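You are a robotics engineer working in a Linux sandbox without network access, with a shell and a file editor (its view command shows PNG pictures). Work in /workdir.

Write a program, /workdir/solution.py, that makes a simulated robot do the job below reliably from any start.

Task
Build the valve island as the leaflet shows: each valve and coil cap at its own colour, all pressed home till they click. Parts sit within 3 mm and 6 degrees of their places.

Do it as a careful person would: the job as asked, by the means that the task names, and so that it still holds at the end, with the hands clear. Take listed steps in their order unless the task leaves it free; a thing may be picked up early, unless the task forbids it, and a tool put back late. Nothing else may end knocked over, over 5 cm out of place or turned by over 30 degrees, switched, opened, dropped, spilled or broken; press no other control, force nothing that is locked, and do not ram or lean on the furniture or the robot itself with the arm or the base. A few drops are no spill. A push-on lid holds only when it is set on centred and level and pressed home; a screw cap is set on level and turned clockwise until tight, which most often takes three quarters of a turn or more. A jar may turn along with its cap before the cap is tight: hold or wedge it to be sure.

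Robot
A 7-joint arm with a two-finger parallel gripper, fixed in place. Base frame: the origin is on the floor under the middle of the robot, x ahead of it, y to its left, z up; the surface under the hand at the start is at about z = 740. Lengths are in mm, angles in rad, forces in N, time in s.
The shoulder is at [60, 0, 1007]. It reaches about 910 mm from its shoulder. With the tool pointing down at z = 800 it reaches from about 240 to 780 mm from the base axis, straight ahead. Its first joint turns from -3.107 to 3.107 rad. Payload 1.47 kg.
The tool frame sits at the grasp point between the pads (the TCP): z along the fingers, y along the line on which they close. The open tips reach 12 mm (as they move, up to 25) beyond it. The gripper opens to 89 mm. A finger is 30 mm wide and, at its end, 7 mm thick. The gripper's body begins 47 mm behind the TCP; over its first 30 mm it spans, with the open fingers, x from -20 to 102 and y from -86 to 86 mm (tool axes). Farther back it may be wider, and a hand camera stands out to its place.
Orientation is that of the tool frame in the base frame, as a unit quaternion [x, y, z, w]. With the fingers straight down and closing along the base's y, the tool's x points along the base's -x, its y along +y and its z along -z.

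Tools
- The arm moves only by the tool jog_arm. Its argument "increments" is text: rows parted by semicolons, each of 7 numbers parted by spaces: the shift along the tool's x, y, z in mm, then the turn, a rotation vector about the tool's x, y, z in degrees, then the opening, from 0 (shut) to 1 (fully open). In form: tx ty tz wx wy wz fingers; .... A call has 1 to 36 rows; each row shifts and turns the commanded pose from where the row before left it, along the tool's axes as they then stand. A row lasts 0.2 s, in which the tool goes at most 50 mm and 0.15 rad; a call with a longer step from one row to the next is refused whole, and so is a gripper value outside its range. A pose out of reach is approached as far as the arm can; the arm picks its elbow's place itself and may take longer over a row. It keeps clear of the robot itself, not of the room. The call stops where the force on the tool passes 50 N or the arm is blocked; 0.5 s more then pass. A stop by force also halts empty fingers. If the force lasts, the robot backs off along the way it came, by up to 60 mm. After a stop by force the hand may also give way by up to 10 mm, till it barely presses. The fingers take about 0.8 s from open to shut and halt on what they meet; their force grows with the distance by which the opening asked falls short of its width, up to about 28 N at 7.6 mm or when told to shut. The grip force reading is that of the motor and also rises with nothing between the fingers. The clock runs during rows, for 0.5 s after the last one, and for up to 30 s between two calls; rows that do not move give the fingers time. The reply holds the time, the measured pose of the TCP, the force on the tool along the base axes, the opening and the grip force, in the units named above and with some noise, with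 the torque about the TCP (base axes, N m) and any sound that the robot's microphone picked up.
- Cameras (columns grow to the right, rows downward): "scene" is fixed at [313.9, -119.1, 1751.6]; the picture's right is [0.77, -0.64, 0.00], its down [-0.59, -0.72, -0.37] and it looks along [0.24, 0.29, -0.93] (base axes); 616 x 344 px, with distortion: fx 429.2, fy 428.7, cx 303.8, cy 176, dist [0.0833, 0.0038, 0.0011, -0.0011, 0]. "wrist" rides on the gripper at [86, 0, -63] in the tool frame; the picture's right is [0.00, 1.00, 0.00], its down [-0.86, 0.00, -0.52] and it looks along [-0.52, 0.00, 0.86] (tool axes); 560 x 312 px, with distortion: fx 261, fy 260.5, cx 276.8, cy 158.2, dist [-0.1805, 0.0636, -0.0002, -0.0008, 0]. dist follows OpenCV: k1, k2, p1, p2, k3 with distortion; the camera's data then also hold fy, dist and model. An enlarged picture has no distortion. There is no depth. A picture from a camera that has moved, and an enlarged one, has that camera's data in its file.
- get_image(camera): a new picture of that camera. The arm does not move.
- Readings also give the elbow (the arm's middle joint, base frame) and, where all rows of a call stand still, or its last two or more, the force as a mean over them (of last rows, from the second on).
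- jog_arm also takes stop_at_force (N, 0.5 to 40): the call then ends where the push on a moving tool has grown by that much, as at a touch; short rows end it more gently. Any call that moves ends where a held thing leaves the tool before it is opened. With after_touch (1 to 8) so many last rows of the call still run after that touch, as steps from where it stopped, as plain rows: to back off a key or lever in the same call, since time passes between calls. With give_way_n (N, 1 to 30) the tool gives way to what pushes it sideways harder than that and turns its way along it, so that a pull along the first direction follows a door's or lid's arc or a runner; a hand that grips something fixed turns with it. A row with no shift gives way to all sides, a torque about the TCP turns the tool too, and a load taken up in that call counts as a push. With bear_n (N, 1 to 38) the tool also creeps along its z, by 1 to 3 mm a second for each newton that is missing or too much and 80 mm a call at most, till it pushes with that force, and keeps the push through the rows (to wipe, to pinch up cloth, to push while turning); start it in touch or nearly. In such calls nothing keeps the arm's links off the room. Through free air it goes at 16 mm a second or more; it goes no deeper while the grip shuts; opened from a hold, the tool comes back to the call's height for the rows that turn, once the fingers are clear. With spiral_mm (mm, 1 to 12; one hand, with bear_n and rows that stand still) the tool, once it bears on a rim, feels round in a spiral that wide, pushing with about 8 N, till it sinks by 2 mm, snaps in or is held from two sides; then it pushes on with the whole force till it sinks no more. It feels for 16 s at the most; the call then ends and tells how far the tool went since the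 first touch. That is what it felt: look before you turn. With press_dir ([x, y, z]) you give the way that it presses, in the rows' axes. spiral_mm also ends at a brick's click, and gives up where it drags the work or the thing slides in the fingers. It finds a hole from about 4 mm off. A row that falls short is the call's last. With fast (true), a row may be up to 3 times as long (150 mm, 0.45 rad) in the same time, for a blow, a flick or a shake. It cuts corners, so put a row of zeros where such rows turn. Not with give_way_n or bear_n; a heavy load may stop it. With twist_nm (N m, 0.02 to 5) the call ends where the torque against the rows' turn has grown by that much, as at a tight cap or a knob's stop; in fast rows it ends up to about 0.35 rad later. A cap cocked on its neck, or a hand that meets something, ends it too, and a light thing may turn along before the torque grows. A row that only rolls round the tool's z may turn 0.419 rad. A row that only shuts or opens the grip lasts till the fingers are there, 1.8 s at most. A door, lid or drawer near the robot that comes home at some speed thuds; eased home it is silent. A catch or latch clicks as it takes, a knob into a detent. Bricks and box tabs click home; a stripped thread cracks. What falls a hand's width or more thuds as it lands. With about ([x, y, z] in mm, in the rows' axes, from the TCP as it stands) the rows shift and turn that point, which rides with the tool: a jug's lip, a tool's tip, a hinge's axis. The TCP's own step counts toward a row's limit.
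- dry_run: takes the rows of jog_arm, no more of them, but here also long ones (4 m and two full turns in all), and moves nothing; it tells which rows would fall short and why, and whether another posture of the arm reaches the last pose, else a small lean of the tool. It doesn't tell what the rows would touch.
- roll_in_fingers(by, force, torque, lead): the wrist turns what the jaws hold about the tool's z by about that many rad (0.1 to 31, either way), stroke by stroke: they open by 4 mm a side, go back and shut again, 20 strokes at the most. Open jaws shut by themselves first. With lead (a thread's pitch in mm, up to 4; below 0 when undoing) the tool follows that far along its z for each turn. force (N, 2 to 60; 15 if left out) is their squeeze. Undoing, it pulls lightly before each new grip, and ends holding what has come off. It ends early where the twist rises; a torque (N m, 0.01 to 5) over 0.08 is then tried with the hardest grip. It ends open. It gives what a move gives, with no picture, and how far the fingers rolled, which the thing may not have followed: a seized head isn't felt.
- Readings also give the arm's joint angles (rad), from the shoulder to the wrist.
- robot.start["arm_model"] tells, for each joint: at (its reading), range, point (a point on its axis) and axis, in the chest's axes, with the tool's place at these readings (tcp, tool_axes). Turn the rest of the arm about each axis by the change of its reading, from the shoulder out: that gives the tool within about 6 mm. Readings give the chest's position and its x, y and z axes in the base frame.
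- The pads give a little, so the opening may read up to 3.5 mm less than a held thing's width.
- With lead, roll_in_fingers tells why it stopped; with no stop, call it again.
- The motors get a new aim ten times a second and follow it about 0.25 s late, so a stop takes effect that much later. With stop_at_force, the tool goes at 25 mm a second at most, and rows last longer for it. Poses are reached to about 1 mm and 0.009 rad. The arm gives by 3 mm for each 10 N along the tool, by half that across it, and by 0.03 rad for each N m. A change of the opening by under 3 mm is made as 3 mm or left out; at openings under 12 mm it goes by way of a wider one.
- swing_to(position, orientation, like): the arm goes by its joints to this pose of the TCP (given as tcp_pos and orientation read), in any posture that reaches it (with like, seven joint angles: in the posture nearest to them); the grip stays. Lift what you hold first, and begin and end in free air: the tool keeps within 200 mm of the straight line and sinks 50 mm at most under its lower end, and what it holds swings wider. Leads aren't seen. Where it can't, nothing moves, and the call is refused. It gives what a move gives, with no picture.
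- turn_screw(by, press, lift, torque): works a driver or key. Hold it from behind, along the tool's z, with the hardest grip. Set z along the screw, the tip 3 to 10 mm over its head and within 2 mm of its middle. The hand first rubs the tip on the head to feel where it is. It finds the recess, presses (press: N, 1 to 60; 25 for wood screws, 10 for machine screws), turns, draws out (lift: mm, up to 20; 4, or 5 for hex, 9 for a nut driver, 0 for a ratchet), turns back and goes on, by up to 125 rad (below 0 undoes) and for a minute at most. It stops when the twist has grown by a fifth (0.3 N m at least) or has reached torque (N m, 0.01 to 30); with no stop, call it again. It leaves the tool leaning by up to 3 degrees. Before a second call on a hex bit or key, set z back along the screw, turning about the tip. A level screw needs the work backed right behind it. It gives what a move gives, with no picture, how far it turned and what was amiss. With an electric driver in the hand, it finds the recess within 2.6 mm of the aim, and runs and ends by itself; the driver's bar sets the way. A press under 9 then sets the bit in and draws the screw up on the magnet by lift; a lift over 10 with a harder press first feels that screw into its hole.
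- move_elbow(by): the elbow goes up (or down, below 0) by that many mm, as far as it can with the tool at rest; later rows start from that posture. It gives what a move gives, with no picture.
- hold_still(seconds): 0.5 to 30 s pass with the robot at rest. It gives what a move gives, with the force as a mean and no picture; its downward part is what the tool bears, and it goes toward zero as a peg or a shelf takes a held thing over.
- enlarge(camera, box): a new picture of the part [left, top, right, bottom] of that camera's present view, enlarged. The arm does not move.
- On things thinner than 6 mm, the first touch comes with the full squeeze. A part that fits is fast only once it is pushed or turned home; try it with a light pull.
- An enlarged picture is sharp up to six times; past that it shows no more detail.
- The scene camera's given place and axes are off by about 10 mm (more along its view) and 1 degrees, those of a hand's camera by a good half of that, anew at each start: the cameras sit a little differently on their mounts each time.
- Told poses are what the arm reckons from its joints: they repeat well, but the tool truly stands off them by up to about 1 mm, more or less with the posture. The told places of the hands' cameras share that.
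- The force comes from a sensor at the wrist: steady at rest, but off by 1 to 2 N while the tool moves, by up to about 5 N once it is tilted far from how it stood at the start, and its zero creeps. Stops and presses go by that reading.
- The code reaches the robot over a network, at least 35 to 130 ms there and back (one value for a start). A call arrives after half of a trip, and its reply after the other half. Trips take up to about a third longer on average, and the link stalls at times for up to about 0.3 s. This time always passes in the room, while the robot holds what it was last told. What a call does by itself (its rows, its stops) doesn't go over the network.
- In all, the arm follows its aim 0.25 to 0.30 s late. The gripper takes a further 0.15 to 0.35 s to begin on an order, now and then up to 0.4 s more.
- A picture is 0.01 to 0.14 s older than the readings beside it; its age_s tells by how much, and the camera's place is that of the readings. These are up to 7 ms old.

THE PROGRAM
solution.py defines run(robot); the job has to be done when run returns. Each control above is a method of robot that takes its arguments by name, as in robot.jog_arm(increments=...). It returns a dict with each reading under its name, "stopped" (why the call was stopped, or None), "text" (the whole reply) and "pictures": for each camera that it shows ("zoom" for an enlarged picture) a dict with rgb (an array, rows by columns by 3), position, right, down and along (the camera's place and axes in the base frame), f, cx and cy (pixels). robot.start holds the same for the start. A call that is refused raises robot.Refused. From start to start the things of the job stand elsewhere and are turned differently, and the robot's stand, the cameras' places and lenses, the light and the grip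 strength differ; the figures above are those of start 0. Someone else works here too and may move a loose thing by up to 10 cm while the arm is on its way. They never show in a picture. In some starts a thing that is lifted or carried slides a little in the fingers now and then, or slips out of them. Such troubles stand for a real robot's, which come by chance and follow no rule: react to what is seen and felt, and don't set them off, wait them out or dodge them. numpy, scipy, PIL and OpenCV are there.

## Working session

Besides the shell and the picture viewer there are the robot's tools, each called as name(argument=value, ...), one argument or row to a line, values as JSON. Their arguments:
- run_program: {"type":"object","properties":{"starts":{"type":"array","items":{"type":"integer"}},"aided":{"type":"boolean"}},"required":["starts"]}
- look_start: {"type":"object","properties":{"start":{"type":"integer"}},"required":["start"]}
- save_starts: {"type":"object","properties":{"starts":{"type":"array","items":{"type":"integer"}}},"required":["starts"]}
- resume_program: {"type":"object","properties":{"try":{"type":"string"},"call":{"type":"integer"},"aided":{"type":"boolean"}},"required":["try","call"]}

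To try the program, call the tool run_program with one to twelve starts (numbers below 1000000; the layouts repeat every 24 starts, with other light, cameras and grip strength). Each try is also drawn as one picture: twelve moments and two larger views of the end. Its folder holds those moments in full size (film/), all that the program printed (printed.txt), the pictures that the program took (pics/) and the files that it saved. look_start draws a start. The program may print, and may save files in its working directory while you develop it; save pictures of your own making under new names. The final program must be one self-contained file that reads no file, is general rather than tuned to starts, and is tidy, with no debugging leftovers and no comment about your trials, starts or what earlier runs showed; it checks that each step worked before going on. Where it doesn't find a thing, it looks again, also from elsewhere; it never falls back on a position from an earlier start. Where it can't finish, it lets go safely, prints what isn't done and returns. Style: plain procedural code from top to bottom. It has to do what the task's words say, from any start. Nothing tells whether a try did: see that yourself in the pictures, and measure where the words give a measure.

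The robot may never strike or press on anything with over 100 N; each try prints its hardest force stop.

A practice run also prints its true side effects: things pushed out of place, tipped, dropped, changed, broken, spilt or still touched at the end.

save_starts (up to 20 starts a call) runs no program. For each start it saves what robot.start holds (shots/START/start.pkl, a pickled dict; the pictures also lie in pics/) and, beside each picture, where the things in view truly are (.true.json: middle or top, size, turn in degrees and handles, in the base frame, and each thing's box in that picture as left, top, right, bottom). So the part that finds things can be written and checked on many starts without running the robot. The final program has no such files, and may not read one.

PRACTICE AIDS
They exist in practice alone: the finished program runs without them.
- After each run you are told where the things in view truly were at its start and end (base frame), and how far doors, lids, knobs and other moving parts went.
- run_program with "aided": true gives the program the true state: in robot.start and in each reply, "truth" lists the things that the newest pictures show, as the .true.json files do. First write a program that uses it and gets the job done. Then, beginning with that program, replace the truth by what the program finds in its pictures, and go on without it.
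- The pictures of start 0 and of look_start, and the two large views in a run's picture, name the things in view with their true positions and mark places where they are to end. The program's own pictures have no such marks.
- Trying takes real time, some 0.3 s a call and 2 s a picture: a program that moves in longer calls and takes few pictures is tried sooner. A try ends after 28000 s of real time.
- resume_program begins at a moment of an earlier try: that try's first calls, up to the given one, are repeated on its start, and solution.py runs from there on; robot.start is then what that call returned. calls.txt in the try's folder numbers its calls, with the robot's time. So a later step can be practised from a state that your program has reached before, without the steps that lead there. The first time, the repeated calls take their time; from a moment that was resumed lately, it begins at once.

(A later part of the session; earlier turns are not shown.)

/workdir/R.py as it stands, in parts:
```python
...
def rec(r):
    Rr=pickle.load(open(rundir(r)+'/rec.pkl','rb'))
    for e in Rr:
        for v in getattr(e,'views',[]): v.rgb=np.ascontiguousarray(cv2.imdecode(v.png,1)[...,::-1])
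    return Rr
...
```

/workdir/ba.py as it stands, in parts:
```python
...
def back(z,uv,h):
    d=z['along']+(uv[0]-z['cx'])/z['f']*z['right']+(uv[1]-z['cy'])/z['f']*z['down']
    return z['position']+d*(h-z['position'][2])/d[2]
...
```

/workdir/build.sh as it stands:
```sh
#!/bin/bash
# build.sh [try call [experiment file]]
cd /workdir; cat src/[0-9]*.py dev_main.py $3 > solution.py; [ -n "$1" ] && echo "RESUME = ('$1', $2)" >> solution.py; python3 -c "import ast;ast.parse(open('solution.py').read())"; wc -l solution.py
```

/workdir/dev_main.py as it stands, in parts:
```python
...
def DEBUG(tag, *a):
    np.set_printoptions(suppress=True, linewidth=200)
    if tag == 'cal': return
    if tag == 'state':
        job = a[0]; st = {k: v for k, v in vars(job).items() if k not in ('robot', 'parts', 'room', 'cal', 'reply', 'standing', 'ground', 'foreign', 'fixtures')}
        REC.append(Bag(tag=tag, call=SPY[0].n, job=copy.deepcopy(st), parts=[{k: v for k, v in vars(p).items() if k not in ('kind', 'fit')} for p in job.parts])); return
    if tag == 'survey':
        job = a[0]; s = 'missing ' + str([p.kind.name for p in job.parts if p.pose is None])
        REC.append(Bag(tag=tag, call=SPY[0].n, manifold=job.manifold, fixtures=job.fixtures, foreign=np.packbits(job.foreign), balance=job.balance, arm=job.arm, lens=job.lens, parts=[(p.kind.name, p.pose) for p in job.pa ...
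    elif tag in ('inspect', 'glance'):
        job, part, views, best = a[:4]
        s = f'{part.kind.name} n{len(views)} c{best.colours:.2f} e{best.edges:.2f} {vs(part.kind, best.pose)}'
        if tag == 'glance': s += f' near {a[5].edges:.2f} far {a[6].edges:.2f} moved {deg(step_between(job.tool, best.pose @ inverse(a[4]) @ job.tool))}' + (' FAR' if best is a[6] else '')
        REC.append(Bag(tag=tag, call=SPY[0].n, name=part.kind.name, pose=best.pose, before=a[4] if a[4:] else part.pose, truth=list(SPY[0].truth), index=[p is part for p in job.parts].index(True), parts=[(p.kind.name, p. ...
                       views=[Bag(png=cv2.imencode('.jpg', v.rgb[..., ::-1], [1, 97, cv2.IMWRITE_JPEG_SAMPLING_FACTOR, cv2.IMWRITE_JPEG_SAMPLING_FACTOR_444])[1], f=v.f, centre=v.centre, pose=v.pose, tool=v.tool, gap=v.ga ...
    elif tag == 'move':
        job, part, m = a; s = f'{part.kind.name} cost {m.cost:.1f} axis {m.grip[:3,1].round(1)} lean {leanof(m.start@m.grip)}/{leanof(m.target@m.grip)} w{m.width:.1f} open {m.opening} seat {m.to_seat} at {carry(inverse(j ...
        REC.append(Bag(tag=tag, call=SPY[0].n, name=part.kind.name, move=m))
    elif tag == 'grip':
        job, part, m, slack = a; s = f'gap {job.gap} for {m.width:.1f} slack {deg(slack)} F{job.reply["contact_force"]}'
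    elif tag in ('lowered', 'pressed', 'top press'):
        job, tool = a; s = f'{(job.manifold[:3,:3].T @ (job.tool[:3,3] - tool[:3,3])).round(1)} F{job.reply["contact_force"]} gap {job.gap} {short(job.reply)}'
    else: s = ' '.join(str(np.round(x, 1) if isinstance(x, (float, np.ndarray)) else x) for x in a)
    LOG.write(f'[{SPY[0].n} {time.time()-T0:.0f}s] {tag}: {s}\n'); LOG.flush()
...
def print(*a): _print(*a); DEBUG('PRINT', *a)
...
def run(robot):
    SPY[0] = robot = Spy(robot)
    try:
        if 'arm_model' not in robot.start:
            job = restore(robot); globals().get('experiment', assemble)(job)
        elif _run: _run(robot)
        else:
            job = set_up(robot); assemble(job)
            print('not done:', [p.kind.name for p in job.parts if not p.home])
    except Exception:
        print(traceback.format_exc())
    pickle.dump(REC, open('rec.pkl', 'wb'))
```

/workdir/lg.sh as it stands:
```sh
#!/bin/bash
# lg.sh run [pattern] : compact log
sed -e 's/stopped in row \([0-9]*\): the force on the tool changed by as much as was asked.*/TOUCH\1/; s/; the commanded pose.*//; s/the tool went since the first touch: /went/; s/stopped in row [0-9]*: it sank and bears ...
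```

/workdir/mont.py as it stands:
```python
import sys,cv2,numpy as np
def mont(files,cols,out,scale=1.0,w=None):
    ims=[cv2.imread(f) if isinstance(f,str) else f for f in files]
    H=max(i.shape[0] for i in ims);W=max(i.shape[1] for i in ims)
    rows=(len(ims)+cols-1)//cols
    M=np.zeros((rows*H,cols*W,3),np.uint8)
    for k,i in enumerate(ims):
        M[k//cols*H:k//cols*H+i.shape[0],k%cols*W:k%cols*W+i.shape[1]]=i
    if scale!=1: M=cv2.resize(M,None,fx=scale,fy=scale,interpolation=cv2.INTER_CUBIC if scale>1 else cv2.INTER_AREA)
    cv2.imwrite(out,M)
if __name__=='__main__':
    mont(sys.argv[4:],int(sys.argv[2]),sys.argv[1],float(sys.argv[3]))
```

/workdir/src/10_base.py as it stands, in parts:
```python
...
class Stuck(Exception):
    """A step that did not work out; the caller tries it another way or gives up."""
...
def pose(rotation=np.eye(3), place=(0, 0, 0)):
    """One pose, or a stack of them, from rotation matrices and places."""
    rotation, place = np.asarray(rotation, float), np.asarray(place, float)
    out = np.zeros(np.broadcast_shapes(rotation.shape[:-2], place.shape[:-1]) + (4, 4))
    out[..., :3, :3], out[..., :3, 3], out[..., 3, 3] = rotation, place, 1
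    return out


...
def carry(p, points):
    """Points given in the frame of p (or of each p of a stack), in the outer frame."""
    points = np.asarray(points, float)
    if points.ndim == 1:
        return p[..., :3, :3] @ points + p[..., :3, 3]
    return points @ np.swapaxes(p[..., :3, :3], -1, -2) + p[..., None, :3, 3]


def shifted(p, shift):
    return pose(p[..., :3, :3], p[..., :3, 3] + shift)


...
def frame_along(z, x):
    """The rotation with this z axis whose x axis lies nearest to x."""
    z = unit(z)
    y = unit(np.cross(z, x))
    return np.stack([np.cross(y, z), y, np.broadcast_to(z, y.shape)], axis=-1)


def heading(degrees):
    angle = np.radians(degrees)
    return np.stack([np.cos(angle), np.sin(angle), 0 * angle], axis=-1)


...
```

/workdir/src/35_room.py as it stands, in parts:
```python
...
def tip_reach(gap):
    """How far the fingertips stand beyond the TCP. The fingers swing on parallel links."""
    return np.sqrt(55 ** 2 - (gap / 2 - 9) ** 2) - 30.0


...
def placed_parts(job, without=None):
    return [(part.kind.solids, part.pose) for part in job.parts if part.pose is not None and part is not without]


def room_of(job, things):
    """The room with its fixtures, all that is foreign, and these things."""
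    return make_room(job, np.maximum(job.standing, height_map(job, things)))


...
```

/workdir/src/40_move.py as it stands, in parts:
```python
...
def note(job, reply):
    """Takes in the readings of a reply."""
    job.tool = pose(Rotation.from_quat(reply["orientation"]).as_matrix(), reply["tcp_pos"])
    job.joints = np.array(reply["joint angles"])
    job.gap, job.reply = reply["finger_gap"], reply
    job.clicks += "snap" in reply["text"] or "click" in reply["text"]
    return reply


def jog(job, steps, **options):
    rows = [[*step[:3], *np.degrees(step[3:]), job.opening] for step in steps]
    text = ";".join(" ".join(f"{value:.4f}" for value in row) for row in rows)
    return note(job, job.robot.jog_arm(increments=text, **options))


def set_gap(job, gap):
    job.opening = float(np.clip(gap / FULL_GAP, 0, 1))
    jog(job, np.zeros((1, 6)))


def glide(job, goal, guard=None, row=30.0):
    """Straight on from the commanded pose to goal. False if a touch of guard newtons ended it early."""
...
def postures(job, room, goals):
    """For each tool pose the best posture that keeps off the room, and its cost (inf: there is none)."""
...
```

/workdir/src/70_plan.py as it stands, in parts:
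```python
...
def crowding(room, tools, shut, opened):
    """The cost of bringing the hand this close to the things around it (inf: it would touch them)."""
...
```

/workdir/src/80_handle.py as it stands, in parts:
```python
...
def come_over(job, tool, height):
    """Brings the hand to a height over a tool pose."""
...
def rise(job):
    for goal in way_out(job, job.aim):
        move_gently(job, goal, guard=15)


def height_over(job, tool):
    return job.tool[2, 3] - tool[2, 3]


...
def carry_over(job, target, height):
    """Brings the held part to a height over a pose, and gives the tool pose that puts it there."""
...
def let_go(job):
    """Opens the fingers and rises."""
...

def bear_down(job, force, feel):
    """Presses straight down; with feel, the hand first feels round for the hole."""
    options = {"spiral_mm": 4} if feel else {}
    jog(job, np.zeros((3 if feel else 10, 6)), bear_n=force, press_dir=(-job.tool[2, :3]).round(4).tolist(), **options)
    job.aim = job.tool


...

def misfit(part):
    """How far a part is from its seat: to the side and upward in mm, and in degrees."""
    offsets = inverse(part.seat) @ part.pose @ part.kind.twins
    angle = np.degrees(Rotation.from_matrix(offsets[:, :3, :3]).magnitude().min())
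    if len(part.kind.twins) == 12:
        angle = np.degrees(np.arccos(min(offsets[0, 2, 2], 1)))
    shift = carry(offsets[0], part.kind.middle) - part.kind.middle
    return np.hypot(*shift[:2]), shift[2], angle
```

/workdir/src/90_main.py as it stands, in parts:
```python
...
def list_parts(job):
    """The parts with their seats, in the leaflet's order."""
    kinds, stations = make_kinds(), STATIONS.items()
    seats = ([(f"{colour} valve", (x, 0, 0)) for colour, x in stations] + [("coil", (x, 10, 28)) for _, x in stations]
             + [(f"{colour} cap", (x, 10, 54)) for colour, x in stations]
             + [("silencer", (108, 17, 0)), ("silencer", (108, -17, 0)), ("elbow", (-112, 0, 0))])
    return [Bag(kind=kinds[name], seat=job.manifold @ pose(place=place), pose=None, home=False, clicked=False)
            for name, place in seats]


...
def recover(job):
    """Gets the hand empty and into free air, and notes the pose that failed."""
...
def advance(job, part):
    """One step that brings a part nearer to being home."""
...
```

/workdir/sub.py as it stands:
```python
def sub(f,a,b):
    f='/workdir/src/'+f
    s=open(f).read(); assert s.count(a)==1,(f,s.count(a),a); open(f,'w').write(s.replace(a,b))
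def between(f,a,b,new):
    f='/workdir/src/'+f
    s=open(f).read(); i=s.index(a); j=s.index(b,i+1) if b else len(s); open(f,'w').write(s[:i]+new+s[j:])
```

```bash
cd /workdir && ls runs | tail -8 && ./lg.sh 025_start0 | grep -v "glance\|inspect" | head -120
```

```text
023_start20
023_start21
023_start22
023_start23
024_start0
025_start0
025_start1
025_start7
[63] touch: True 772.0 771.2 [0.0, -0.1, 0.4]
[64] survey: missing []
[71] misfit: 293.5 -34.6 162.7 False
[71] move: green valve cost 4.6 axis [ 0. -1. -0.] lean 59/30 w53.7 open 62.0 seat True at [-331. -156. -21.]
[82] grip: gap 54.1 for 53.7 slack [ 0.8 0. -0.4 -0. -0.3 -0. ] F[-2.0, 1.8, 0.0]
[90] lowered: [-0.3 0.3 8.4] F[-1.2, 0.7, 0.3] gap 54.1 TOUCH5
[91] [-2.2, 1.8, 1.1] went[-0.5, -3.8, -7.2] ; SANK
[91] pressed: [3.8 0.1 0.9] F[-2.2, 1.8, 1.1] gap 54.1 went[-0.5, -3.8, -7.2] ; SANK
[92] pressed: [4.2 0.1 0.1] F[-12.0, -1.6, 23.2] gap 54.1 
[93] pressed: [ 3.8 0.5 -3.5] F[-15.4, -2.5, 31.8] gap 54.1 
[101] misfit: 1.5 3.7 5.0 False
[105] top press: [-2.8 5.4 1.6] F[-1.6, 0.6, 24.3] gap 0.0 
[114] misfit: 2.6 2.3 3.3 False
[120] top press: [-4.2 2. 1.1] F[-8.1, 0.6, 25.9] gap 0.0 
[127] misfit: 2.0 2.0 4.9 False
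[131] top press: [-3.2 1.6 1.1] F[-9.8, -0.7, 27.2] gap 0.0 
[139] misfit: 1.4 2.3 4.9 False
[145] top press: [-2.5 1.3 1.1] F[-11.8, -1.9, 27.7] gap 0.0 
[152] misfit: 1.7 2.2 5.0 False
[156] top press: [-1.3 0.7 1.4] F[-13.8, -3.0, 28.5] gap 0.0 
[164] misfit: 1.5 1.9 5.0 False
[170] top press: [-0. 0.5 1.2] F[-14.4, -4.9, 29.1] gap 0.0 
[178] misfit: 214.8 -34.4 107.1 False
[178] move: blue valve cost 2.9 axis [0. 1. 0.] lean 30/60 w53.7 open 62.0 seat True at [-136. -192. -20.]
[186] grip: gap 54.1 for 53.7 slack [-0.4 0. -0.7 -0. -0.1 0. ] F[0.2, -0.1, -1.0]
[193] lowered: [ 0.4 -0.1 6.4] F[-2.3, 1.2, -0.7] gap 54.1 TOUCH5
[194] [-2.4, 2.0, 0.6] went[-0.3, -1.6, -5.4] ; SANK
[194] pressed: [1.9 0.1 0.5] F[-2.4, 2.0, 0.6] gap 54.1 went[-0.3, -1.6, -5.4] ; SANK
[195] pressed: [2.4 0.2 0. ] F[-11.5, -0.7, 23.2] gap 54.1 
[196] [-13.9, 0.0, 30.0] heard: snap
[196] pressed: [ 1.1 0. -5.2] F[-13.9, 0.0, 30.0] gap 54.1 heard: snap
[205] misfit: 0.3 -0.5 3.2 True
[211] misfit: 300.9 -12.2 0.3 False
[211] move: red valve cost 0.6 axis [0. 1. 0.] lean 0/0 w53.7 open 62.0 seat True at [-278. 22. -12.]
[219] grip: gap 54.1 for 53.7 slack [ 0.4 0. -0.1 0. -0.2 -0. ] F[-0.4, -0.4, 0.3]
[224] PRINT: red valve: the part has shifted in the fingers
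[238] misfit: 170.9 -23.4 89.7 False
[238] move: red valve cost 0.7 axis [ 0. -1. -0.] lean 0/0 w53.7 open 62.0 seat True at [ 0. -170. -23.]
[247] grip: gap 54.1 for 53.7 slack [-0.5 -0. 0.7 -0. 0.1 0. ] F[-1.4, -0.3, 3.0]
[254] lowered: [ 0.2 -0.1 8.3] F[-0.3, -0.2, 0.3] gap 54.1 TOUCH5
[255] [0.6, -0.1, -0.5] went[0.6, 1.4, -5.6] ; SANK
[255] pressed: [-1.1 1. 2.5] F[0.6, -0.1, -0.5] gap 54.1 went[0.6, 1.4, -5.6] ; SANK
[256] [-13.5, -2.7, 22.7] heard: snap
[256] pressed: [-1.5 0.6 -0.6] F[-13.5, -2.7, 22.7] gap 54.1 heard: snap
[264] misfit: 0.4 0.3 3.9 True
[270] misfit: 273.1 -12.7 0.7 False
[270] move: yellow valve cost 0.6 axis [0. 1. 0.] lean 1/0 w53.7 open 62.0 seat True at [-206. 22. -13.]
[278] grip: gap 54.1 for 53.7 slack [-0.3 0. -0. -0. 0.2 0. ] F[-0.7, -0.7, -0.1]
[285] lowered: [-0.1 0.1 8. ] F[-0.3, -0.6, 0.1] gap 54.1 TOUCH5
[286] [0.1, -0.3, 0.2] went[-1.6, -2.2, -5.2] ; SANK
[286] pressed: [ 2. -1. 2.7] F[0.1, -0.3, 0.2] gap 54.1 went[-1.6, -2.2, -5.2] ; SANK
[287] [-11.1, -2.0, 22.2] heard: snap
[287] pressed: [ 2. 0.2 -1.1] F[-11.1, -2.0, 22.2] gap 54.1 heard: snap
[295] misfit: 0.3 -0.6 0.4 True
[304] misfit: 382.2 -60.2 175.1 False
[304] move: coil cost 0.6 axis [1. 0. 0.] lean 0/0 w24.0 open 32.0 seat True at [275. 183. -32.]
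[305] PRINT: coil: the pose is out of reach
[311] misfit: 382.2 -60.0 174.9 False
[311] move: coil cost 0.8 axis [-1. -0. 0.] lean 15/15 w24.0 open 32.0 seat True at [275. 183. -32.]
[320] grip: gap 23.9 for 24.0 slack [ 0.6 0. 0.7 -0. 0. -0. ] F[-0.4, -0.3, 0.5]
[327] lowered: [ 0.2 1.2 36.8] F[-0.4, -0.5, -0.5] gap 23.9 TOUCH4
[328] [-0.3, -0.5, 0.3] went[1.0, 0.5, -35.6] ; SANK
[328] pressed: [-0.2 2. 1.3] F[-0.3, -0.5, 0.3] gap 23.9 went[1.0, 0.5, -35.6] ; SANK
[329] lowered: [0.1 1.7 1.3] F[-1.1, -0.6, -0.4] gap 23.9 TOUCH2
[330] pressed: [-0.4 2. 1.1] F[-8.8, -3.3, 12.3] gap 23.9 
[338] misfit: 2.0 0.4 2.6 False
[338] move: coil cost 0.4 axis [1. 0. 0.] lean 3/0 w24.0 open 32.0 seat True at [-66. 11. 28.]
[346] grip: gap 23.9 for 24.0 slack [ 0. 0. -0.1 0. -0.1 -0. ] F[-0.1, -0.4, 0.1]
[352] lowered: [-0.3 0.8 20.7] F[0.6, -0.6, -0.7] gap 23.9 TOUCH12
[353] [-0.5, -0.9, 0.6] went[0.7, 0.7, -12.1] ; heard: snap ; SANK
[353] pressed: [-0.4 1.4 0.2] F[-0.5, -0.9, 0.6] gap 23.9 went[0.7, 0.7, -12.1] ; heard: snap ; SANK
[354] lowered: [-0.2 1. 0.4] F[-0.5, -0.8, 0.7] gap 23.9 TOUCH2
[362] misfit: 1.2 0.2 2.3 True
[369] misfit: 178.3 -60.2 107.2 False
[369] move: coil cost 0.8 axis [1. 0. 0.] lean 0/0 w24.0 open 32.0 seat True at [134. 97. -32.]
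[380] grip: gap 23.9 for 24.0 slack [-0. -0. 0.2 -0. -0.1 0. ] F[0.0, -0.5, 0.0]
[387] lowered: [-0. -0.1 35.4] F[0.0, -0.3, 0.3] gap 23.9 TOUCH4
[388] [-1.3, 0.4, 0.9] went[0.1, -2.6, -35.3] ; SANK
[388] pressed: [ 2.6 0.1 -0.1] F[-1.3, 0.4, 0.9] gap 23.9 went[0.1, -2.6, -35.3] ; SANK
[389] lowered: [ 1.2 0.9 -0. ] F[-0.7, 0.8, 0.4] gap 23.9 TOUCH2
[390] pressed: [ 1.1 1. -0.1] F[-5.9, -0.4, 11.4] gap 23.9 
[398] misfit: 1.1 0.3 1.3 False
[407] misfit: 291.2 -51.5 168.6 False
[407] move: coil cost 1.6 axis [1. 0. 0.] lean 1/0 w24.0 open 32.0 seat True at [313. -4. -24.]
[417] grip: gap 23.9 for 24.0 slack [0.2 0. 0.2 0. 0. 0. ] F[-0.3, -0.3, -0.1]
[424] lowered: [-0.1 -0.2 26.9] F[-0.3, -0.2, 0.0] gap 23.9 TOUCH8
[425] [-0.7, 0.0, 0.5] went[0.5, -1.9, -26.9] ; SANK
[425] pressed: [1.7 0.6 0.1] F[-0.7, 0.0, 0.5] gap 23.9 went[0.5, -1.9, -26.9] ; SANK
[426] lowered: [0.5 0.8 0.4] F[-0.1, -0.4, -0.1] gap 23.9 TOUCH2
[427] pressed: [0.7 0.9 0.3] F[-5.9, -1.6, 10.9] gap 23.9 
[436] misfit: 1.2 0.3 0.3 False
[443] misfit: 120.6 -60.6 100.0 False
[443] move: coil cost 1.6 axis [0. 1. 0.] lean 0/0 w28.0 open 36.0 seat True at [ 75. 130. -33.]
[444] PRINT: coil: the pose is out of reach
[451] misfit: 120.7 -60.5 99.6 False
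[451] move: coil cost 3.0 axis [ 0. -1. -0.] lean 29/30 w28.1 open 36.0 seat True at [ 75. 130. -32.]
[461] grip: gap 28.1 for 28.1 slack [-0.3 -0. -0.6 0. -0. 0. ] F[-0.3, 0.7, 0.8]
[469] lowered: [-0.1 -0.4 -0.2] F[0.6, -0.4, 0.9] gap 28.1 
[470] pressed: [-0.5 0. -0.4] F[-2.0, -1.6, 11.4] gap 28.1 
[478] misfit: 0.8 -0.4 0.2 False
[485] misfit: 301.9 -77.3 2.3 False
[485] move: green cap cost 1.5 axis [1. 0. 0.] lean 2/0 w19.0 open 26.0 seat True at [230. -52. -23.]
[494] grip: gap 18.9 for 19.0 slack [-0. -0. 0.3 -0. -0.1 -0. ] F[0.2, -0.1, 0.0]
[500] lowered: [-0.1 0.6 2.1] F[0.9, -0.1, 0.7] gap 18.9 TOUCH8
[501] [-6.7, -3.4, 22.0] heard: snap
[501] pressed: [-0.5 2.3 -2.3] F[-6.7, -3.4, 22.0] gap 18.9 heard: snap
[510] misfit: 1.3 1.4 3.0 True
[519] misfit: 305.9 -76.6 1.4 False
[519] move: blue cap cost 1.4 axis [1. 0. 0.] lean 1/0 w19.0 open 28.0 seat True at [279. -45. -23.]
[527] grip: gap 18.9 for 19.0 slack [-0.5 0. 0.5 -0. -0. -0. ] F[0.1, -0.1, -0.2]
[534] lowered: [0.3 0.3 2.8] F[-0.2, -0.2, 0.3] gap 18.9 TOUCH8
[535] [-10.0, -2.1, 22.4] heard: snap
[535] pressed: [-1.1 1. -1. ] F[-10.0, -2.1, 22.4] gap 18.9 heard: snap
[543] misfit: 1.0 1.5 1.6 True
[549] misfit: 309.7 -75.9 1.2 False
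[549] move: red cap cost 1.8 axis [1. 0. 0.] lean 14/15 w19.0 open 28.0 seat True at [328. -38. -22.]
[558] grip: gap 18.9 for 19.0 slack [ 0.2 0. 0. 0. -0.1 -0. ] F[0.4, -0.4, -0.8]
[565] lowered: [-0.6 0.3 2.9] F[0.2, -0.2, 0.2] gap 18.9 TOUCH8
[566] [-9.7, -2.5, 23.2] heard: snap
[566] pressed: [-1.2 0.8 -0.5] F[-9.7, -2.5, 23.2] gap 18.9 heard: snap
```

```bash
cd /workdir && ls runs/025_start0 && head -5 runs/025_start0/calls.txt && sed -n 95,135p runs/025_start0/calls.txt | cut -c1-160; cat L.py sub.py plan_test.py par.sh
```

```text
calls.txt
film
film.png
log.txt
pics
printed.txt
rec.pkl
solution.py
1 3.6 s swing_to
2 3.7 s enlarge
3 6.1 s swing_to
4 6.2 s enlarge
5 9.6 s swing_to
95 137.1 s jog_arm
96 138.8 s swing_to
97 138.8 s enlarge
98 141.2 s swing_to
99 141.2 s enlarge
100 143.8 s swing_to
101 143.9 s enlarge
102 146.4 s jog_arm
103 150.0 s swing_to
104 151.0 s jog_arm
105 157.8 s jog_arm
106 160.1 s jog_arm
107 161.3 s swing_to
108 161.4 s enlarge
109 164.8 s swing_to
110 164.9 s enlarge
111 166.8 s swing_to
112 168.6 s swing_to
113 169.6 s swing_to
114 169.7 s enlarge
115 171.1 s jog_arm
116 173.6 s swing_to
117 176.2 s swing_to
118 177.2 s swing_to
119 178.2 s jog_arm
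120 185.1 s jog_arm
121 187.3 s jog_arm
122 188.5 s swing_to
123 188.6 s enlarge
124 191.2 s swing_to
125 191.3 s enlarge
126 193.8 s swing_to
127 193.9 s enlarge
128 195.4 s jog_arm
129 198.2 s swing_to
130 199.2 s jog_arm
131 206.0 s jog_arm
132 208.3 s jog_arm
133 209.7 s swing_to
134 209.7 s enlarge
135 212.4 s swing_to
import glob,pickle,time,sys
from mont import mont
def DEBUG(*a): print(*a)
for f in sorted(glob.glob('/workdir/src/[0-9]*.py')): exec(compile(open(f).read(),f,'exec'))
def draw_solids(im,view,placed,solids,col=(255,0,255),s=1):
    for b in solids:
        h=cv2.convexHull((((project(view,carry(placed,b.corners))+.5)*s-.5)*16).astype(np.int32))
        cv2.polylines(im,[h],True,col,1,cv2.LINE_AA,4)
    return im
def load(s):
    f=sorted(glob.glob(f'/workdir/runs/02[23]_start{s}/log.pkl'))[-1]
    D=pickle.load(open(f,'rb'))
    job=Bag(manifold=D['M'],lens=D['lens'],arm=D['arm'],joints=D['joints'],tool=D['tool'],aim=D['tool'],gap=0,held=None,parts=[],random=np.random.default_rng(0),clicks=0,in_hand=None)
    return job,D
def up(im):  # map array (x,y) -> picture
    return np.ascontiguousarray(np.swapaxes(im,0,1)[::-1])
def paint0(view, near, solids, placed):
    to_part = inverse(placed) @ view.pose
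    h,w=near.shape
    u,v=np.meshgrid(np.arange(w),np.arange(h)); rays=np.stack([(u-view.centre[0])/view.f,(v-view.centre[1])/view.f,np.ones_like(u)]).reshape(3,-1).astype(np.float32)
    for b in solids:
        hgt=b.planes[:,:3]@to_part[:3,3]+b.planes[:,3]
        s=(-(b.planes[:,:3]@to_part[:3,:3])/hgt[:,None]).astype(np.float32)@rays
        e=s[hgt>0].min(0); l=s[hgt<0].max(0,initial=0)
        np.maximum(near,(e*(e>l)).reshape(h,w),out=near)
def prep0(v):
    v.edges=edge_field(v); v.nearness=np.zeros(v.rgb.shape[:2],np.float32)
    if hasattr(v,'tool'):
        g=round(v.gap/4)*4; paint0(v,v.nearness,hand_shape(g,g).fingers,v.tool)
    return v
def draw(model, placed, v, half=None, scale=2, im=None, col=(255,0,255), gamma=0.75):
    k = seen_edges(model, placed, v)
    if im is None: im = cv2.resize((255*(v.rgb[:, :, ::-1]/255.)**gamma).astype(np.uint8), None, fx=scale, fy=scale, interpolation=cv2.INTER_CUBIC)
    e = model.edges
    a, b = [(project(v, carry(placed, e.at[k] + s * e.along[k] * e.length[k, None])) + .5) * scale - .5 for s in (-.25, .25)]
    for p, q in zip(a, b): cv2.line(im, tuple((p * 16).astype(int).tolist()), tuple((q * 16).astype(int).tolist()), col, 1, cv2.LINE_AA, 4)
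    if half:
        c = (project(v, carry(placed, model.middle)) * scale).astype(int)
        im = cv2.getRectSubPix(im, (2 * half, 2 * half), (float(c[0]), float(c[1])))
    return im
import inspect as _insp
def defaults(f): return {k:float(v.default)+0.013 for k,v in _insp.signature(f).parameters.items()}
def measure(make, params, free, sets, rounds=5, stiff=(1,)*6, shift=1.0, wide=6):
    from scipy.spatial import cKDTree
    for it in range(rounds):
        model = make(**params); d = {}
        for name in free:
            m2 = make(**{**params, name: params[name] + 1e-3})
            dist, j = cKDTree(m2.edges.at).query(model.edges.at)
            d[name] = (m2.edges.at[j] - model.edges.at) * (dist < 0.01)[:, None] / 1e-3
        nv = sum(len(s[1]) for s in sets); N = len(free) + 6 * len(sets) + 2 * nv
        H = np.diag(np.r_[np.ones(len(free)), np.tile(stiff,len(sets)), np.full(2*nv,shift)]); b = np.zeros(N); iv = 0
        for i, s in enumerate(sets):
            for v in s[1]:
                reach = wide if it < 2 else 3
                k = seen_edges(model, s[0], v); o = len(free) + 6 * len(sets) + 2 * iv; iv += 1
                if len(k)==0: continue
                m = edge_matches(model, s[0], v, k, reach)
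                J = np.c_[np.stack([(m.rates[:,:3]*d[n][k]).sum(1) for n in free],1), m.rates, m.normal]
                idx = np.r_[np.arange(len(free)), len(free)+6*i+np.arange(6), o, o+1]
                w = m.merit*m.length / (1 + (m.offset / (reach / 3)) ** 2)
                H[np.ix_(idx,idx)] += J.T @ (J * w[:, None]); b[idx] += J.T @ (w * m.offset)
        x = np.linalg.solve(H, b); iv = 0
        for j, name in enumerate(free): params[name] += x[j]
        for i, s in enumerate(sets):
            s[0] = nudged(s[0], x[len(free) + 6 * i:][:6])
            for v in s[1]:
                o = len(free) + 6 * len(sets) + 2 * iv; v.centre = v.centre + x[o:o + 2]; iv += 1
    print({k: round(float(v), 2) for k, v in params.items()})
    return make(**params)
ORDER=[f'{c} valve' for c in STATIONS]+['coil']*4+['elbow']+['silencer']*2+[f'{c} cap' for c in STATIONS]
def tname(n): return {'coil':'solenoid coil','elbow':'inlet elbow','silencer':'bronze silencer'}.get(n,n.replace(' cap',' coil cap'))
def versus(kind,P,truth):
    n=kind.name; c=carry(P,kind.middle if n=='coil' else kind.form.middle)
    T=[t for t in truth if t['name']==tname(n)]
    if not T: return Bag(e=-1,dt=0,dy=0,tilt=0,t={'tilt':-1})
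    t=min(T,key=lambda t:np.linalg.norm(c-t['centre'])); tilt=np.degrees(np.arccos(P[2,2].clip(-1,1)))
    dy=(bearing_of(P[:3,0])-t['yaw']+180)%360-180
    if n.endswith('cap') or n=='silencer' or abs(P[2,0])>.9: dy=0
    return Bag(e=np.linalg.norm(c-t['centre']),dt=tilt-t['tilt'],dy=dy,tilt=tilt,t=t)
def sub(f,a,b):
    f='/workdir/src/'+f
    s=open(f).read(); assert s.count(a)==1,(f,s.count(a),a); open(f,'w').write(s.replace(a,b))
def between(f,a,b,new):
    f='/workdir/src/'+f
    s=open(f).read(); i=s.index(a); j=s.index(b,i+1) if b else len(s); open(f,'w').write(s[:i]+new+s[j:])
from L import *
t0=time.time(); K=make_kinds(); 
if sys.argv[1]=='0': print('kinds',round(time.time()-t0,1),{n:len(k.grips.width) for n,k in K.items()})
def seats():
    S=[(x,0,0) for x in STATIONS.values()]+[(x,10,28) for x in STATIONS.values()]+[(-112,0,0),(108,-17,0),(108,17,0)]+[(x,10,54) for x in STATIONS.values()]
    return S
def setup(s):
    job,D=load(s); F=pickle.load(open(f'fits/{s}.pkl','rb'))
    job.standing,job.ground,job.fixtures,job.foreign=F['standing'],F['ground'],F['fixtures'],F['foreign']; job.failures=[]
    job.parts=[Bag(kind=K[p.name],pose=p.pose,seat=job.manifold@pose(place=q)) for p,q in zip(F['parts'],seats())]
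    for p,f in zip(job.parts,F['parts']):
        if 'cap' in p.kind.name:
            z=Z if f.truth['tilt']==0 else (-Z if f.truth['tilt']==180 else p.pose[:3,2]); R=frame_along(z,np.cross(Z,z)+1e-6*X); p.pose=pose(R,np.array(f.truth['centre'])-R@[0,0,7])
    return job
def lean(T): return round(float(np.degrees(np.arccos(-T[2,2].clip(-1,1)))))
if __name__=='__main__':
  for s in map(int,sys.argv[1:]):
    job=setup(s); out=[]; t0=time.time()
    for i in [0,1,2,3,4,5,6,7,11,12,13,14,9,10,8]:
        p=job.parts[i]; txt=p.kind.name.split()[-1][:3]+':'
        for n in range(5):
            m=plan_move(job,p)
            if m is None: txt+='NONE!!'; break
            txt+=(f'{m.cost:.0f}' if n==0 else '')+f'({"xyz"[np.abs(m.grip[:3,1]).argmax()]}{lean(m.start@m.grip)}/{lean(m.target@m.grip)})'
            if m.to_seat: break
            down=-m.target[2,:3]; r=max(p.kind.rests,key=lambda r:max((inverse(t)[:3,:3]@unit(r[0]))@down for t in p.kind.twins))
            d=max((inverse(t)[:3,:3]@unit(r[0]) for t in p.kind.twins),key=lambda d:d@down)
            R=Rotation.align_vectors([-Z],[m.target[:3,:3]@d])[0].as_matrix()@m.target[:3,:3]
            p.pose=pose(R,np.r_[m.target[:2,3],job.manifold[2,3]-32+(p.kind.hull@d).max()]); txt+='>'+str(round(np.degrees(np.arccos(R[2,2].clip(-1,1)))))
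        p.pose=p.seat; out.append(txt)
    print(s,' '.join(out),f'{time.time()-t0:.0f}s',flush=True)
#!/bin/bash
# par.sh script args... : splits args over two processes
f=$1; shift; a=(); b=(); i=0
for x in "$@"; do if ((i%2)); then b+=($x); else a+=($x); fi; i=$((i+1)); done
export OMP_NUM_THREADS=1 OPENBLAS_NUM_THREADS=1
python3 $f "${a[@]}" > /tmp/pa.txt 2>&1 & python3 $f "${b[@]}" > /tmp/pb.txt 2>&1; wait; cat /tmp/pa.txt /tmp/pb.txt
```

```bash
cd /workdir && ./lg.sh 025_start0 | grep "inspect" | sed -n 1,44p | cut -c1-110; ./lg.sh 025_start0 | tail -60 | grep -v "glance" | cut -c1-170
```

```text
[71] inspect: green valve n3 c0.96 e0.51 err[ 0.6 0.2 -0.3] tilt 89/90 yaw 149/-67
[101] inspect: green valve n3 c0.92 e0.57 err[ 1. 0.4 -0.4] tilt 5/5 yaw -90/-90
[114] inspect: green valve n3 c0.86 e0.42 err[ 0.2 -0.8 -0.6] tilt 3/5 yaw -91/-90
[127] inspect: green valve n3 c0.85 e0.49 err[ 0.9 -0.1 -1. ] tilt 5/5 yaw -90/-90
[139] inspect: green valve n3 c0.86 e0.52 err[ 0.9 -0.1 0.2] tilt 5/5 yaw -90/-90
[152] inspect: green valve n3 c0.88 e0.53 err[0.4 0.4 0.2] tilt 5/5 yaw -90/-90
[164] inspect: green valve n3 c0.86 e0.53 err[ 0.3 -0.1 -0.1] tilt 5/5 yaw -90/-90
[178] inspect: blue valve n3 c0.96 e0.55 err[ 0.8 0.5 -0.3] tilt 90/90 yaw -113/23
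[205] inspect: blue valve n3 c0.88 e0.49 err[ 0.7 1. -1.5] tilt 3/3 yaw -90/-90
[211] inspect: red valve n3 c0.97 e0.59 err[ 1. 0. -0.2] tilt 0/0 yaw -90/-90
[238] inspect: red valve n3 c0.96 e0.56 err[ 0.4 -0.3 -0.4] tilt 0/0 yaw -180/-180
[264] inspect: red valve n3 c0.90 e0.50 err[ 0.1 -0.6 -0.7] tilt 4/2 yaw -89/-90
[270] inspect: yellow valve n3 c0.96 e0.61 err[ 0.4 0.3 -0.7] tilt 1/0 yaw -90/-90
[295] inspect: yellow valve n3 c0.86 e0.55 err[ 0.9 -0.2 -0.6] tilt 0/0 yaw -90/-90
[304] inspect: coil n3 c0.84 e0.65 err[ 0.9 -0.6 -0.2] tilt 0/0 yaw 95/95
[311] inspect: coil n3 c0.82 e0.68 err[ 0.5 -0.9 0.1] tilt 1/0 yaw 95/95
[338] inspect: coil n3 c0.89 e0.71 err[ 0.8 0.1 -0.6] tilt 3/2 yaw -90/-90
[362] inspect: coil n3 c0.90 e0.68 err[1. 0.1 0.2] tilt 2/1 yaw -90/-90
[369] inspect: coil n3 c0.89 e0.68 err[ 1. -0.5 -0.2] tilt 0/0 yaw 163/163
[398] inspect: coil n3 c0.86 e0.65 err[0.4 0.2 0.4] tilt 1/1 yaw -90/-90
[407] inspect: coil n3 c0.84 e0.62 err[ 0.1 -0.8 -0.5] tilt 1/0 yaw 101/101
[436] inspect: coil n3 c0.87 e0.62 err[ 0.9 -0.2 0.4] tilt 0/1 yaw -90/-90
[443] inspect: coil n3 c0.87 e0.70 err[ 1.1 -0.5 -0.6] tilt 0/0 yaw 10/10
[451] inspect: coil n3 c0.89 e0.63 err[ 1.2 -1. -0.4] tilt 1/0 yaw 10/10
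[478] inspect: coil n3 c0.87 e0.71 err[ 1. -0.1 -0.4] tilt 0/0 yaw -90/-90
[485] inspect: green cap n3 c1.00 e0.59 err[ 0.8 -0.5 -0.3] tilt 2/0 yaw 46/-82
[510] inspect: green cap n3 c1.00 e0.60 err[ 0.9 -0.4 0.4] tilt 3/1 yaw 104/21
[519] inspect: blue cap n3 c0.98 e0.59 err[0.9 0.1 0.4] tilt 1/0 yaw -163/-82
[543] inspect: blue cap n3 c0.99 e0.63 err[0.8 0. 0.5] tilt 2/0 yaw 10/-6
[549] inspect: red cap n3 c0.99 e0.63 err[ 1.5 -0. 1.1] tilt 1/0 yaw 155/-82
[574] inspect: red cap n3 c1.00 e0.67 err[0.8 0.2 0.4] tilt 1/1 yaw -3/-55
[582] inspect: yellow cap n3 c1.00 e0.70 err[ 0.6 -1. 0.2] tilt 1/0 yaw -28/32
[610] inspect: yellow cap n3 c0.99 e0.64 err[1.3 0. 0. ] tilt 2/0 yaw -102/20
[616] inspect: silencer n3 c0.97 e0.53 err[ 0.9 -0.2 -0.3] tilt 94/94 yaw 140/136
[640] inspect: silencer n3 c0.96 e0.53 err[ 1.4 -1. 0.5] tilt 94/94 yaw -1/-1
[665] inspect: silencer n3 c0.95 e0.57 err[0.5 0.3 0.6] tilt 2/0 yaw -149/-151
[671] inspect: silencer n3 c0.96 e0.54 err[ 1.2 -0.2 0.5] tilt 95/94 yaw 173/1
[697] inspect: silencer n3 c0.95 e0.49 err[0.8 0.8 0. ] tilt 94/94 yaw -25/-176
[725] inspect: silencer n3 c0.97 e0.63 err[ 0.9 -0.2 0.4] tilt 1/0 yaw -121/120
[783] inspect: silencer n3 c0.96 e0.66 err[ 0.8 -0.2 1. ] tilt 0/0 yaw 68/129
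[808] inspect: silencer n3 c0.96 e0.61 err[ 0.6 -0.3 0.2] tilt 1/0 yaw -95/144
[817] inspect: elbow n3 c0.96 e0.51 err[ 0.2 0.4 -0.1] tilt 96/94 yaw -12/-46
[610] misfit: 0.5 1.0 1.8 True
[616] inspect: silencer n3 c0.97 e0.53 err[ 0.9 -0.2 -0.3] tilt 94/94 yaw 140/136
[616] misfit: 89.7 -42.4 94.7 False
[616] move: silencer cost 9.0 axis [0.9 0.5 0. ] lean 12/11 w14.1 open 22.0 seat False at [ 91. -79. -25.]
[625] grip: gap 13.6 for 14.1 slack [ 0.8 -0. -0.1 0. 0.2 -0. ] F[-0.5, 0.4, -0.1]
[632] set down at: -0.5
[640] inspect: silencer n3 c0.96 e0.53 err[ 1.4 -1. 0.5] tilt 94/94 yaw -1/-1
[640] misfit: 215.3 -41.5 97.3 False
[640] move: silencer cost 4.0 axis [1. 0. 0.] lean 64/30 w13.5 open 22.0 seat True at [ -16. -169. -24.]
[648] grip: gap 12.9 for 13.5 slack [ 0.4 -0. 0.4 0. -0. 0. ] F[-2.5, 2.5, 0.4]
[656] lowered: [-0. -0.3 0.4] F[-1.3, 0.7, 0.2] gap 12.9 TOUCH7
[657] [-11.1, -2.1, 22.2] heard: snap
[657] pressed: [ 1.6 0.7 -6.5] F[-11.1, -2.1, 22.2] gap 13.1 heard: snap
[665] inspect: silencer n3 c0.95 e0.57 err[0.5 0.3 0.6] tilt 2/0 yaw -149/-151
[665] misfit: 0.6 -0.5 2.4 True
[671] inspect: silencer n3 c0.96 e0.54 err[ 1.2 -0.2 0.5] tilt 95/94 yaw 173/1
[671] misfit: 91.2 -37.7 98.0 False
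[671] move: silencer cost 9.5 axis [ 0. -0. -1.] lean 5/30 w36.0 open 44.0 seat False at [ 4. -44. -20.]
[681] grip: gap 36.1 for 36.0 slack [-0.5 0. -0.3 -0. 0.1 0. ] F[-0.4, -0.1, 0.0]
[689] set down at: 0.3
[697] inspect: silencer n3 c0.95 e0.49 err[0.8 0.8 0. ] tilt 94/94 yaw -25/-176
[697] misfit: 189.7 -42.1 94.8 False
[697] move: silencer cost 4.5 axis [0.8 0.6 0. ] lean 49/45 w13.3 open 22.0 seat True at [ 16. -173. -24.]
[706] grip: gap 12.4 for 13.3 slack [-0.1 0. -0.3 -0. 0.1 -0. ] F[1.7, 0.0, -0.9]
[714] lowered: [-0.7 -0.5 8.1] F[-1.3, 1.2, 1.2] gap 12.4 TOUCH5
[715] pressed: [ 2.4 -0.7 -1.5] F[-6.9, 11.9, 10.2] gap 12.4 went[-0.5, -2.9, -1.6]
[716] pressed: [ 2.7 -0.2 -2. ] F[-11.4, 13.0, 23.3] gap 12.4 
[717] pressed: [ 2.8 0.1 -3.5] F[-15.4, 13.3, 32.2] gap 12.4 
[725] inspect: silencer n3 c0.97 e0.63 err[ 0.9 -0.2 0.4] tilt 1/0 yaw -121/120
[725] misfit: 0.2 0.3 29.0 False
[725] move: silencer cost 1.7 axis [1. 0.2 0. ] lean 1/0 w14.1 open 22.0 seat True at [108. -17. 0.]
[734] grip: gap 13.1 for 14.1 slack [ 0.3 0. 0.3 0. -0.1 0. ] F[-0.6, 1.1, 0.5]
[735] [0.0, 0.3, -0.4] stopped in row 2: the held thing left the tool
[735] PRINT: silencer: the hand met something on its way
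[777] survey: missing []
[783] inspect: silencer n3 c0.96 e0.66 err[ 0.8 -0.2 1. ] tilt 0/0 yaw 68/129
[783] misfit: 0.2 1.0 22.1 False
[783] move: silencer cost 1.9 axis [1. 0.2 0. ] lean 0/0 w14.1 open 22.0 seat True at [108. -17. 1.]
[792] grip: gap 13.1 for 14.1 slack [ 0. 0. 0.4 0. 0.3 -0. ] F[0.1, 0.0, 0.0]
[798] lowered: [-0.4 0.2 8.7] F[0.2, 0.1, -0.2] gap 13.1 TOUCH4
[799] pressed: [-0.9 -2.3 0.3] F[4.3, -2.9, 6.1] gap 12.9 went[-2.6, 0.6, -0.7]
[800] [-2.7, -3.8, 22.4] heard: snap
[800] pressed: [-0.5 -1.3 -3.4] F[-2.7, -3.8, 22.4] gap 13.1 heard: snap
[808] inspect: silencer n3 c0.96 e0.61 err[ 0.6 -0.3 0.2] tilt 1/0 yaw -95/144
[808] misfit: 0.3 -0.8 5.4 True
[817] inspect: elbow n3 c0.96 e0.51 err[ 0.2 0.4 -0.1] tilt 96/94 yaw -12/-46
[817] misfit: 37.1 -40.1 119.2 False
[817] PRINT: elbow: no grip leads to the seat
[817] PRINT: not done: ['green valve', 'elbow']
```

```bash
cd /workdir && cp -r src src_ctx4 && python3 - <<'E'
from sub import *
sub('40_move.py','''    job.gap, job.reply = reply["finger_gap"], reply
''','''    job.gap, job.force, job.reply = reply["finger_gap"], np.array(reply["contact_force"]), reply
''')
between('80_handle.py','def bear_down(','def misfit(','''def push(job, limit, floor):
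    """Presses straight down by small steps, till a click, a force or a height of the tool is reached.

    A loaded arm bends aside, so each step gives way to the force from the side and turns the tool back.
    """
    clicks, upright = job.clicks, job.tool[:3, :3]
    for _ in range(24):
        *aside, load = job.force - job.idle_force
        if job.clicks > clicks or load > limit or job.tool[2, 3] < floor:
            break
        step = [*np.clip(0.14 * np.array(aside), -1, 1), -min(2, 0.3 * (limit - load) + 0.4)]
        glide(job, pose(upright @ job.tool[:3, :3].T @ job.aim[:3, :3], job.aim[:3, 3] + step))
        DEBUG('push', job, upright, floor)


def ease(job):
    """Takes the load off the arm."""
    glide(job, job.tool)


def feel_for_hole(job):
    jog(job, np.zeros((3, 6)), bear_n=10, spiral_mm=4, press_dir=(-job.tool[2, :3]).round(4).tolist())
    job.aim = job.tool


def insert(job, target):
    """Lowers the held part into its seat and presses it there."""
    part, clicks = job.held, job.clicks
    tool = carry_over(job, target, part.kind.lead + 3)
    job.idle_force = job.force
    floor = tool[2, 3] - 2.5
    for _ in range(3):
        glide(job, shifted(tool, -2 * Z), guard=3.5, row=2)
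        before = height_over(job, tool)
        DEBUG('lowered', job, tool)
        if part.kind.lead < 20:
            push(job, 18, floor)
            if height_over(job, tool) > part.kind.lead - 3:
                ease(job)
                feel_for_hole(job)
                DEBUG('pressed', job, tool)
            break
        if before < 3:
            break
        feel_for_hole(job)
        DEBUG('pressed', job, tool)
        if height_over(job, tool) > before - 2:
            break
    if job.clicks == clicks and height_over(job, tool) < part.kind.lead - 3:
        push(job, 38 if part.kind.lead < 20 else 10, floor)
    ease(job)
    DEBUG('pressed', job, tool)
    part.clicked = job.clicks > clicks
    if not part.clicked and height_over(job, tool) > part.kind.lead - 3:
        raise Stuck("the part did not go into its seat")
    let_go(job)


def press_home(job, part):
    """Presses on a part's top with the shut fingertips."""
    clicks, corners = job.clicks, part.kind.form.corners
    top = corners[corners[:, 2] > corners[:, 2].max() - 0.2].mean(0)
    goals = pose(frame_along(-Z, heading(np.arange(0, 360, 30))), carry(part.pose, top) + Z * tip_reach(0))
    others = room_of(job, placed_parts(job, without=part))
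    costs = postures(job, others, goals)[1] + crowding(others, goals, 0, 0)
    if np.isinf(costs.min()):
        raise Stuck("there is no room to press")
    set_gap(job, 0)
    come_over(job, goals[costs.argmin()], 6)
    job.idle_force = job.force
    glide(job, shifted(job.aim, -9 * Z), guard=3, row=1.5)
    push(job, 42, carry(part.seat, top)[2] + tip_reach(0) - 4)
    ease(job)
    part.clicked = job.clicks > clicks
    DEBUG('top press', job, goals[costs.argmin()])
    rise(job)


''')
sub('90_main.py','(x, 10, 54)','(x, 10, 55)')
s=open('dev_main.py').read()
s=s.replace("""    elif tag in ('lowered',""","""    elif tag == 'push':
        job, up, floor = a; s = f'h {job.tool[2,3]-floor:.1f} xy {job.tool[:2,3].round(1)} d {(job.aim[:3,3]-job.tool[:3,3]).round(1)} F{(job.force-job.idle_force).round(1)} T{job.reply["torque"]} rot {np.degrees(Rotation.from_matrix(job.tool[:3,:3] @ up.T).as_rotvec()).round(1)}'
    elif tag in ('lowered',""")
open('dev_main.py','w').write(s)
s=open('R.py').read().replace('(x,10,54)','(x,10,55)'); open('R.py','w').write(s)
E
cat > e1.py <<'E'
def experiment(job):
    note(job, job.robot.hold_still(seconds=0.5))
    for part in job.parts[:2]:
        for _ in range(4):
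            try: advance(job, part)
            except Stuck as t:
                print(t); recover(job)
            if part.home: break
E
./build.sh 025_start0 64 e1.py; python3 -c "
from R import *
print([e.call for e in rec('025_start0') if e.tag=='state'])"
```

```text
1714 solution.py
[64, 95, 106, 121, 132, 146, 157, 171, 198, 205, 230, 258, 264, 289, 295, 305, 332, 356, 362, 392, 398, 429, 436, 444, 472, 478, 503, 510, 537, 543, 568, 574, 603, 610, 634, 659, 665, 691, 719, 736, 777, 802, 808]
```

resume_program(
  try="025_start0",
  call=64,
  aided=true,
)

```text
start 0: the program ran to its end; ended at 52 s after 0 calls; force stops 0; side effects: none; picture: runs/026_start0/film.png
truly, at the start (base frame, mm): solenoid coil middle [674.0, -2.0, 753.0], turned 163.0 degrees; solenoid coil middle [574.0, -181.0, 762.0], turned 101.0 degrees; solenoid coil middle [707.0, 57.0, 753.0], turned 10.0 degrees; solenoid coil middle [760.0, -143.0, 753.0], turned 95.0 degrees; green valve middle [432.0, 437.0, 752.0], turned -67.0 degrees; green coil cap middle [525.0, -98.0, 756.0], turned -82.0 degrees; blue valve middle [410.0, 277.0, 752.0], turned 23.0 degrees; blue coil cap middle [532.0, -148.0, 756.0], turned -82.0 degrees; red valve middle [599.0, 409.0, 787.0], turned -90.0 degrees; red coil cap middle [539.0, -197.0, 756.0], turned -82.0 degrees; yellow valve middle [599.0, 337.0, 787.0], turned -90.0 degrees; yellow coil cap middle [664.0, 91.0, 747.0], turned 32.0 degrees; bronze silencer middle [504.0, 47.0, 747.0], turned 136.0 degrees; bronze silencer middle [533.0, 118.0, 751.0], turned 1.0 degrees; inlet elbow middle [604.0, 281.0, 749.0], turned -46.0 degrees; clear barrel middle [512.0, -393.0, 784.0], turned -90.0 degrees
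truly, at the end (base frame, mm): solenoid coil middle [674.0, -2.0, 753.0], turned 163.0 degrees; solenoid coil middle [574.0, -181.0, 762.0], turned 101.0 degrees; solenoid coil middle [707.0, 57.0, 753.0], turned 10.0 degrees; solenoid coil middle [760.0, -143.0, 753.0], turned 95.0 degrees; green valve middle [432.0, 437.0, 752.0], turned -67.0 degrees; green coil cap middle [525.0, -98.0, 756.0], turned -82.0 degrees; blue valve middle [410.0, 277.0, 752.0], turned 23.0 degrees; blue coil cap middle [532.0, -148.0, 756.0], turned -82.0 degrees; red valve middle [599.0, 409.0, 787.0], turned -90.0 degrees; red coil cap middle [539.0, -197.0, 756.0], turned -82.0 degrees; yellow valve middle [599.0, 337.0, 787.0], turned -90.0 degrees; yellow coil cap middle [664.0, 91.0, 747.0], turned 32.0 degrees; bronze silencer middle [504.0, 47.0, 747.0], turned 136.0 degrees; bronze silencer middle [533.0, 118.0, 751.0], turned 1.0 degrees; inlet elbow middle [604.0, 281.0, 749.0], turned -46.0 degrees; valve board middle [587.0, 373.0, 750.0], turned -90.0 degrees
Traceback (most recent call last):
  File "solution.py", line 1701, in run
    job = set_up(robot); assemble(job)
  File "solution.py", line 1623, in set_up
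    job = begin(robot)
  File "solution.py", line 697, in begin
    picture = robot.start["pictures"]["wrist"]
              ~~~~~~~~~~~~~~~~~~~~~~~^^^^^^^^^
KeyError: 'wrist'
```

```bash
cd /workdir && sed -i "s/if 'arm_model' not in robot.start:/if 'RESUME' in globals():/" dev_main.py && ./build.sh 025_start0 64 e1.py
```

```text
1714 solution.py
```

resume_program(
  try="025_start0",
  call=64,
  aided=true,
)

```text
start 0: the program ran to its end; ended at 187 s after 90 calls; force stops 0; side effects: none; picture: runs/027_start0/film.png
truly, at the start (base frame, mm): solenoid coil middle [674.0, -2.0, 753.0], turned 163.0 degrees; solenoid coil middle [574.0, -181.0, 762.0], turned 101.0 degrees; solenoid coil middle [707.0, 57.0, 753.0], turned 10.0 degrees; solenoid coil middle [760.0, -143.0, 753.0], turned 95.0 degrees; green valve middle [432.0, 437.0, 752.0], turned -67.0 degrees; green coil cap middle [525.0, -98.0, 756.0], turned -82.0 degrees; blue valve middle [410.0, 277.0, 752.0], turned 23.0 degrees; blue coil cap middle [532.0, -148.0, 756.0], turned -82.0 degrees; red valve middle [599.0, 409.0, 787.0], turned -90.0 degrees; red coil cap middle [539.0, -197.0, 756.0], turned -82.0 degrees; yellow valve middle [599.0, 337.0, 787.0], turned -90.0 degrees; yellow coil cap middle [664.0, 91.0, 747.0], turned 32.0 degrees; bronze silencer middle [504.0, 47.0, 747.0], turned 136.0 degrees; bronze silencer middle [533.0, 118.0, 751.0], turned 1.0 degrees; inlet elbow middle [604.0, 281.0, 749.0], turned -46.0 degrees; clear barrel middle [512.0, -393.0, 784.0], turned -90.0 degrees
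truly, at the end (base frame, mm): solenoid coil middle [674.0, -2.0, 753.0], turned 163.0 degrees; solenoid coil middle [574.0, -181.0, 762.0], turned 101.0 degrees; solenoid coil middle [707.0, 57.0, 753.0], turned 10.0 degrees; solenoid coil middle [760.0, -143.0, 753.0], turned 95.0 degrees; green valve middle [577.0, 195.0, 800.0], turned -90.0 degrees; green coil cap middle [525.0, -98.0, 756.0], turned -82.0 degrees; blue valve middle [577.0, 153.0, 800.0], turned -90.0 degrees; blue coil cap middle [532.0, -148.0, 756.0], turned -82.0 degrees; red valve middle [599.0, 409.0, 787.0], turned -90.0 degrees; red coil cap middle [539.0, -197.0, 756.0], turned -82.0 degrees; yellow valve middle [599.0, 337.0, 787.0], turned -90.0 degrees; yellow coil cap middle [664.0, 91.0, 747.0], turned 32.0 degrees; bronze silencer middle [504.0, 47.0, 747.0], turned 136.0 degrees; bronze silencer middle [533.0, 118.0, 751.0], turned 1.0 degrees; inlet elbow middle [604.0, 281.0, 749.0], turned -46.0 degrees; valve board middle [587.0, 373.0, 750.0], turned -90.0 degrees
```

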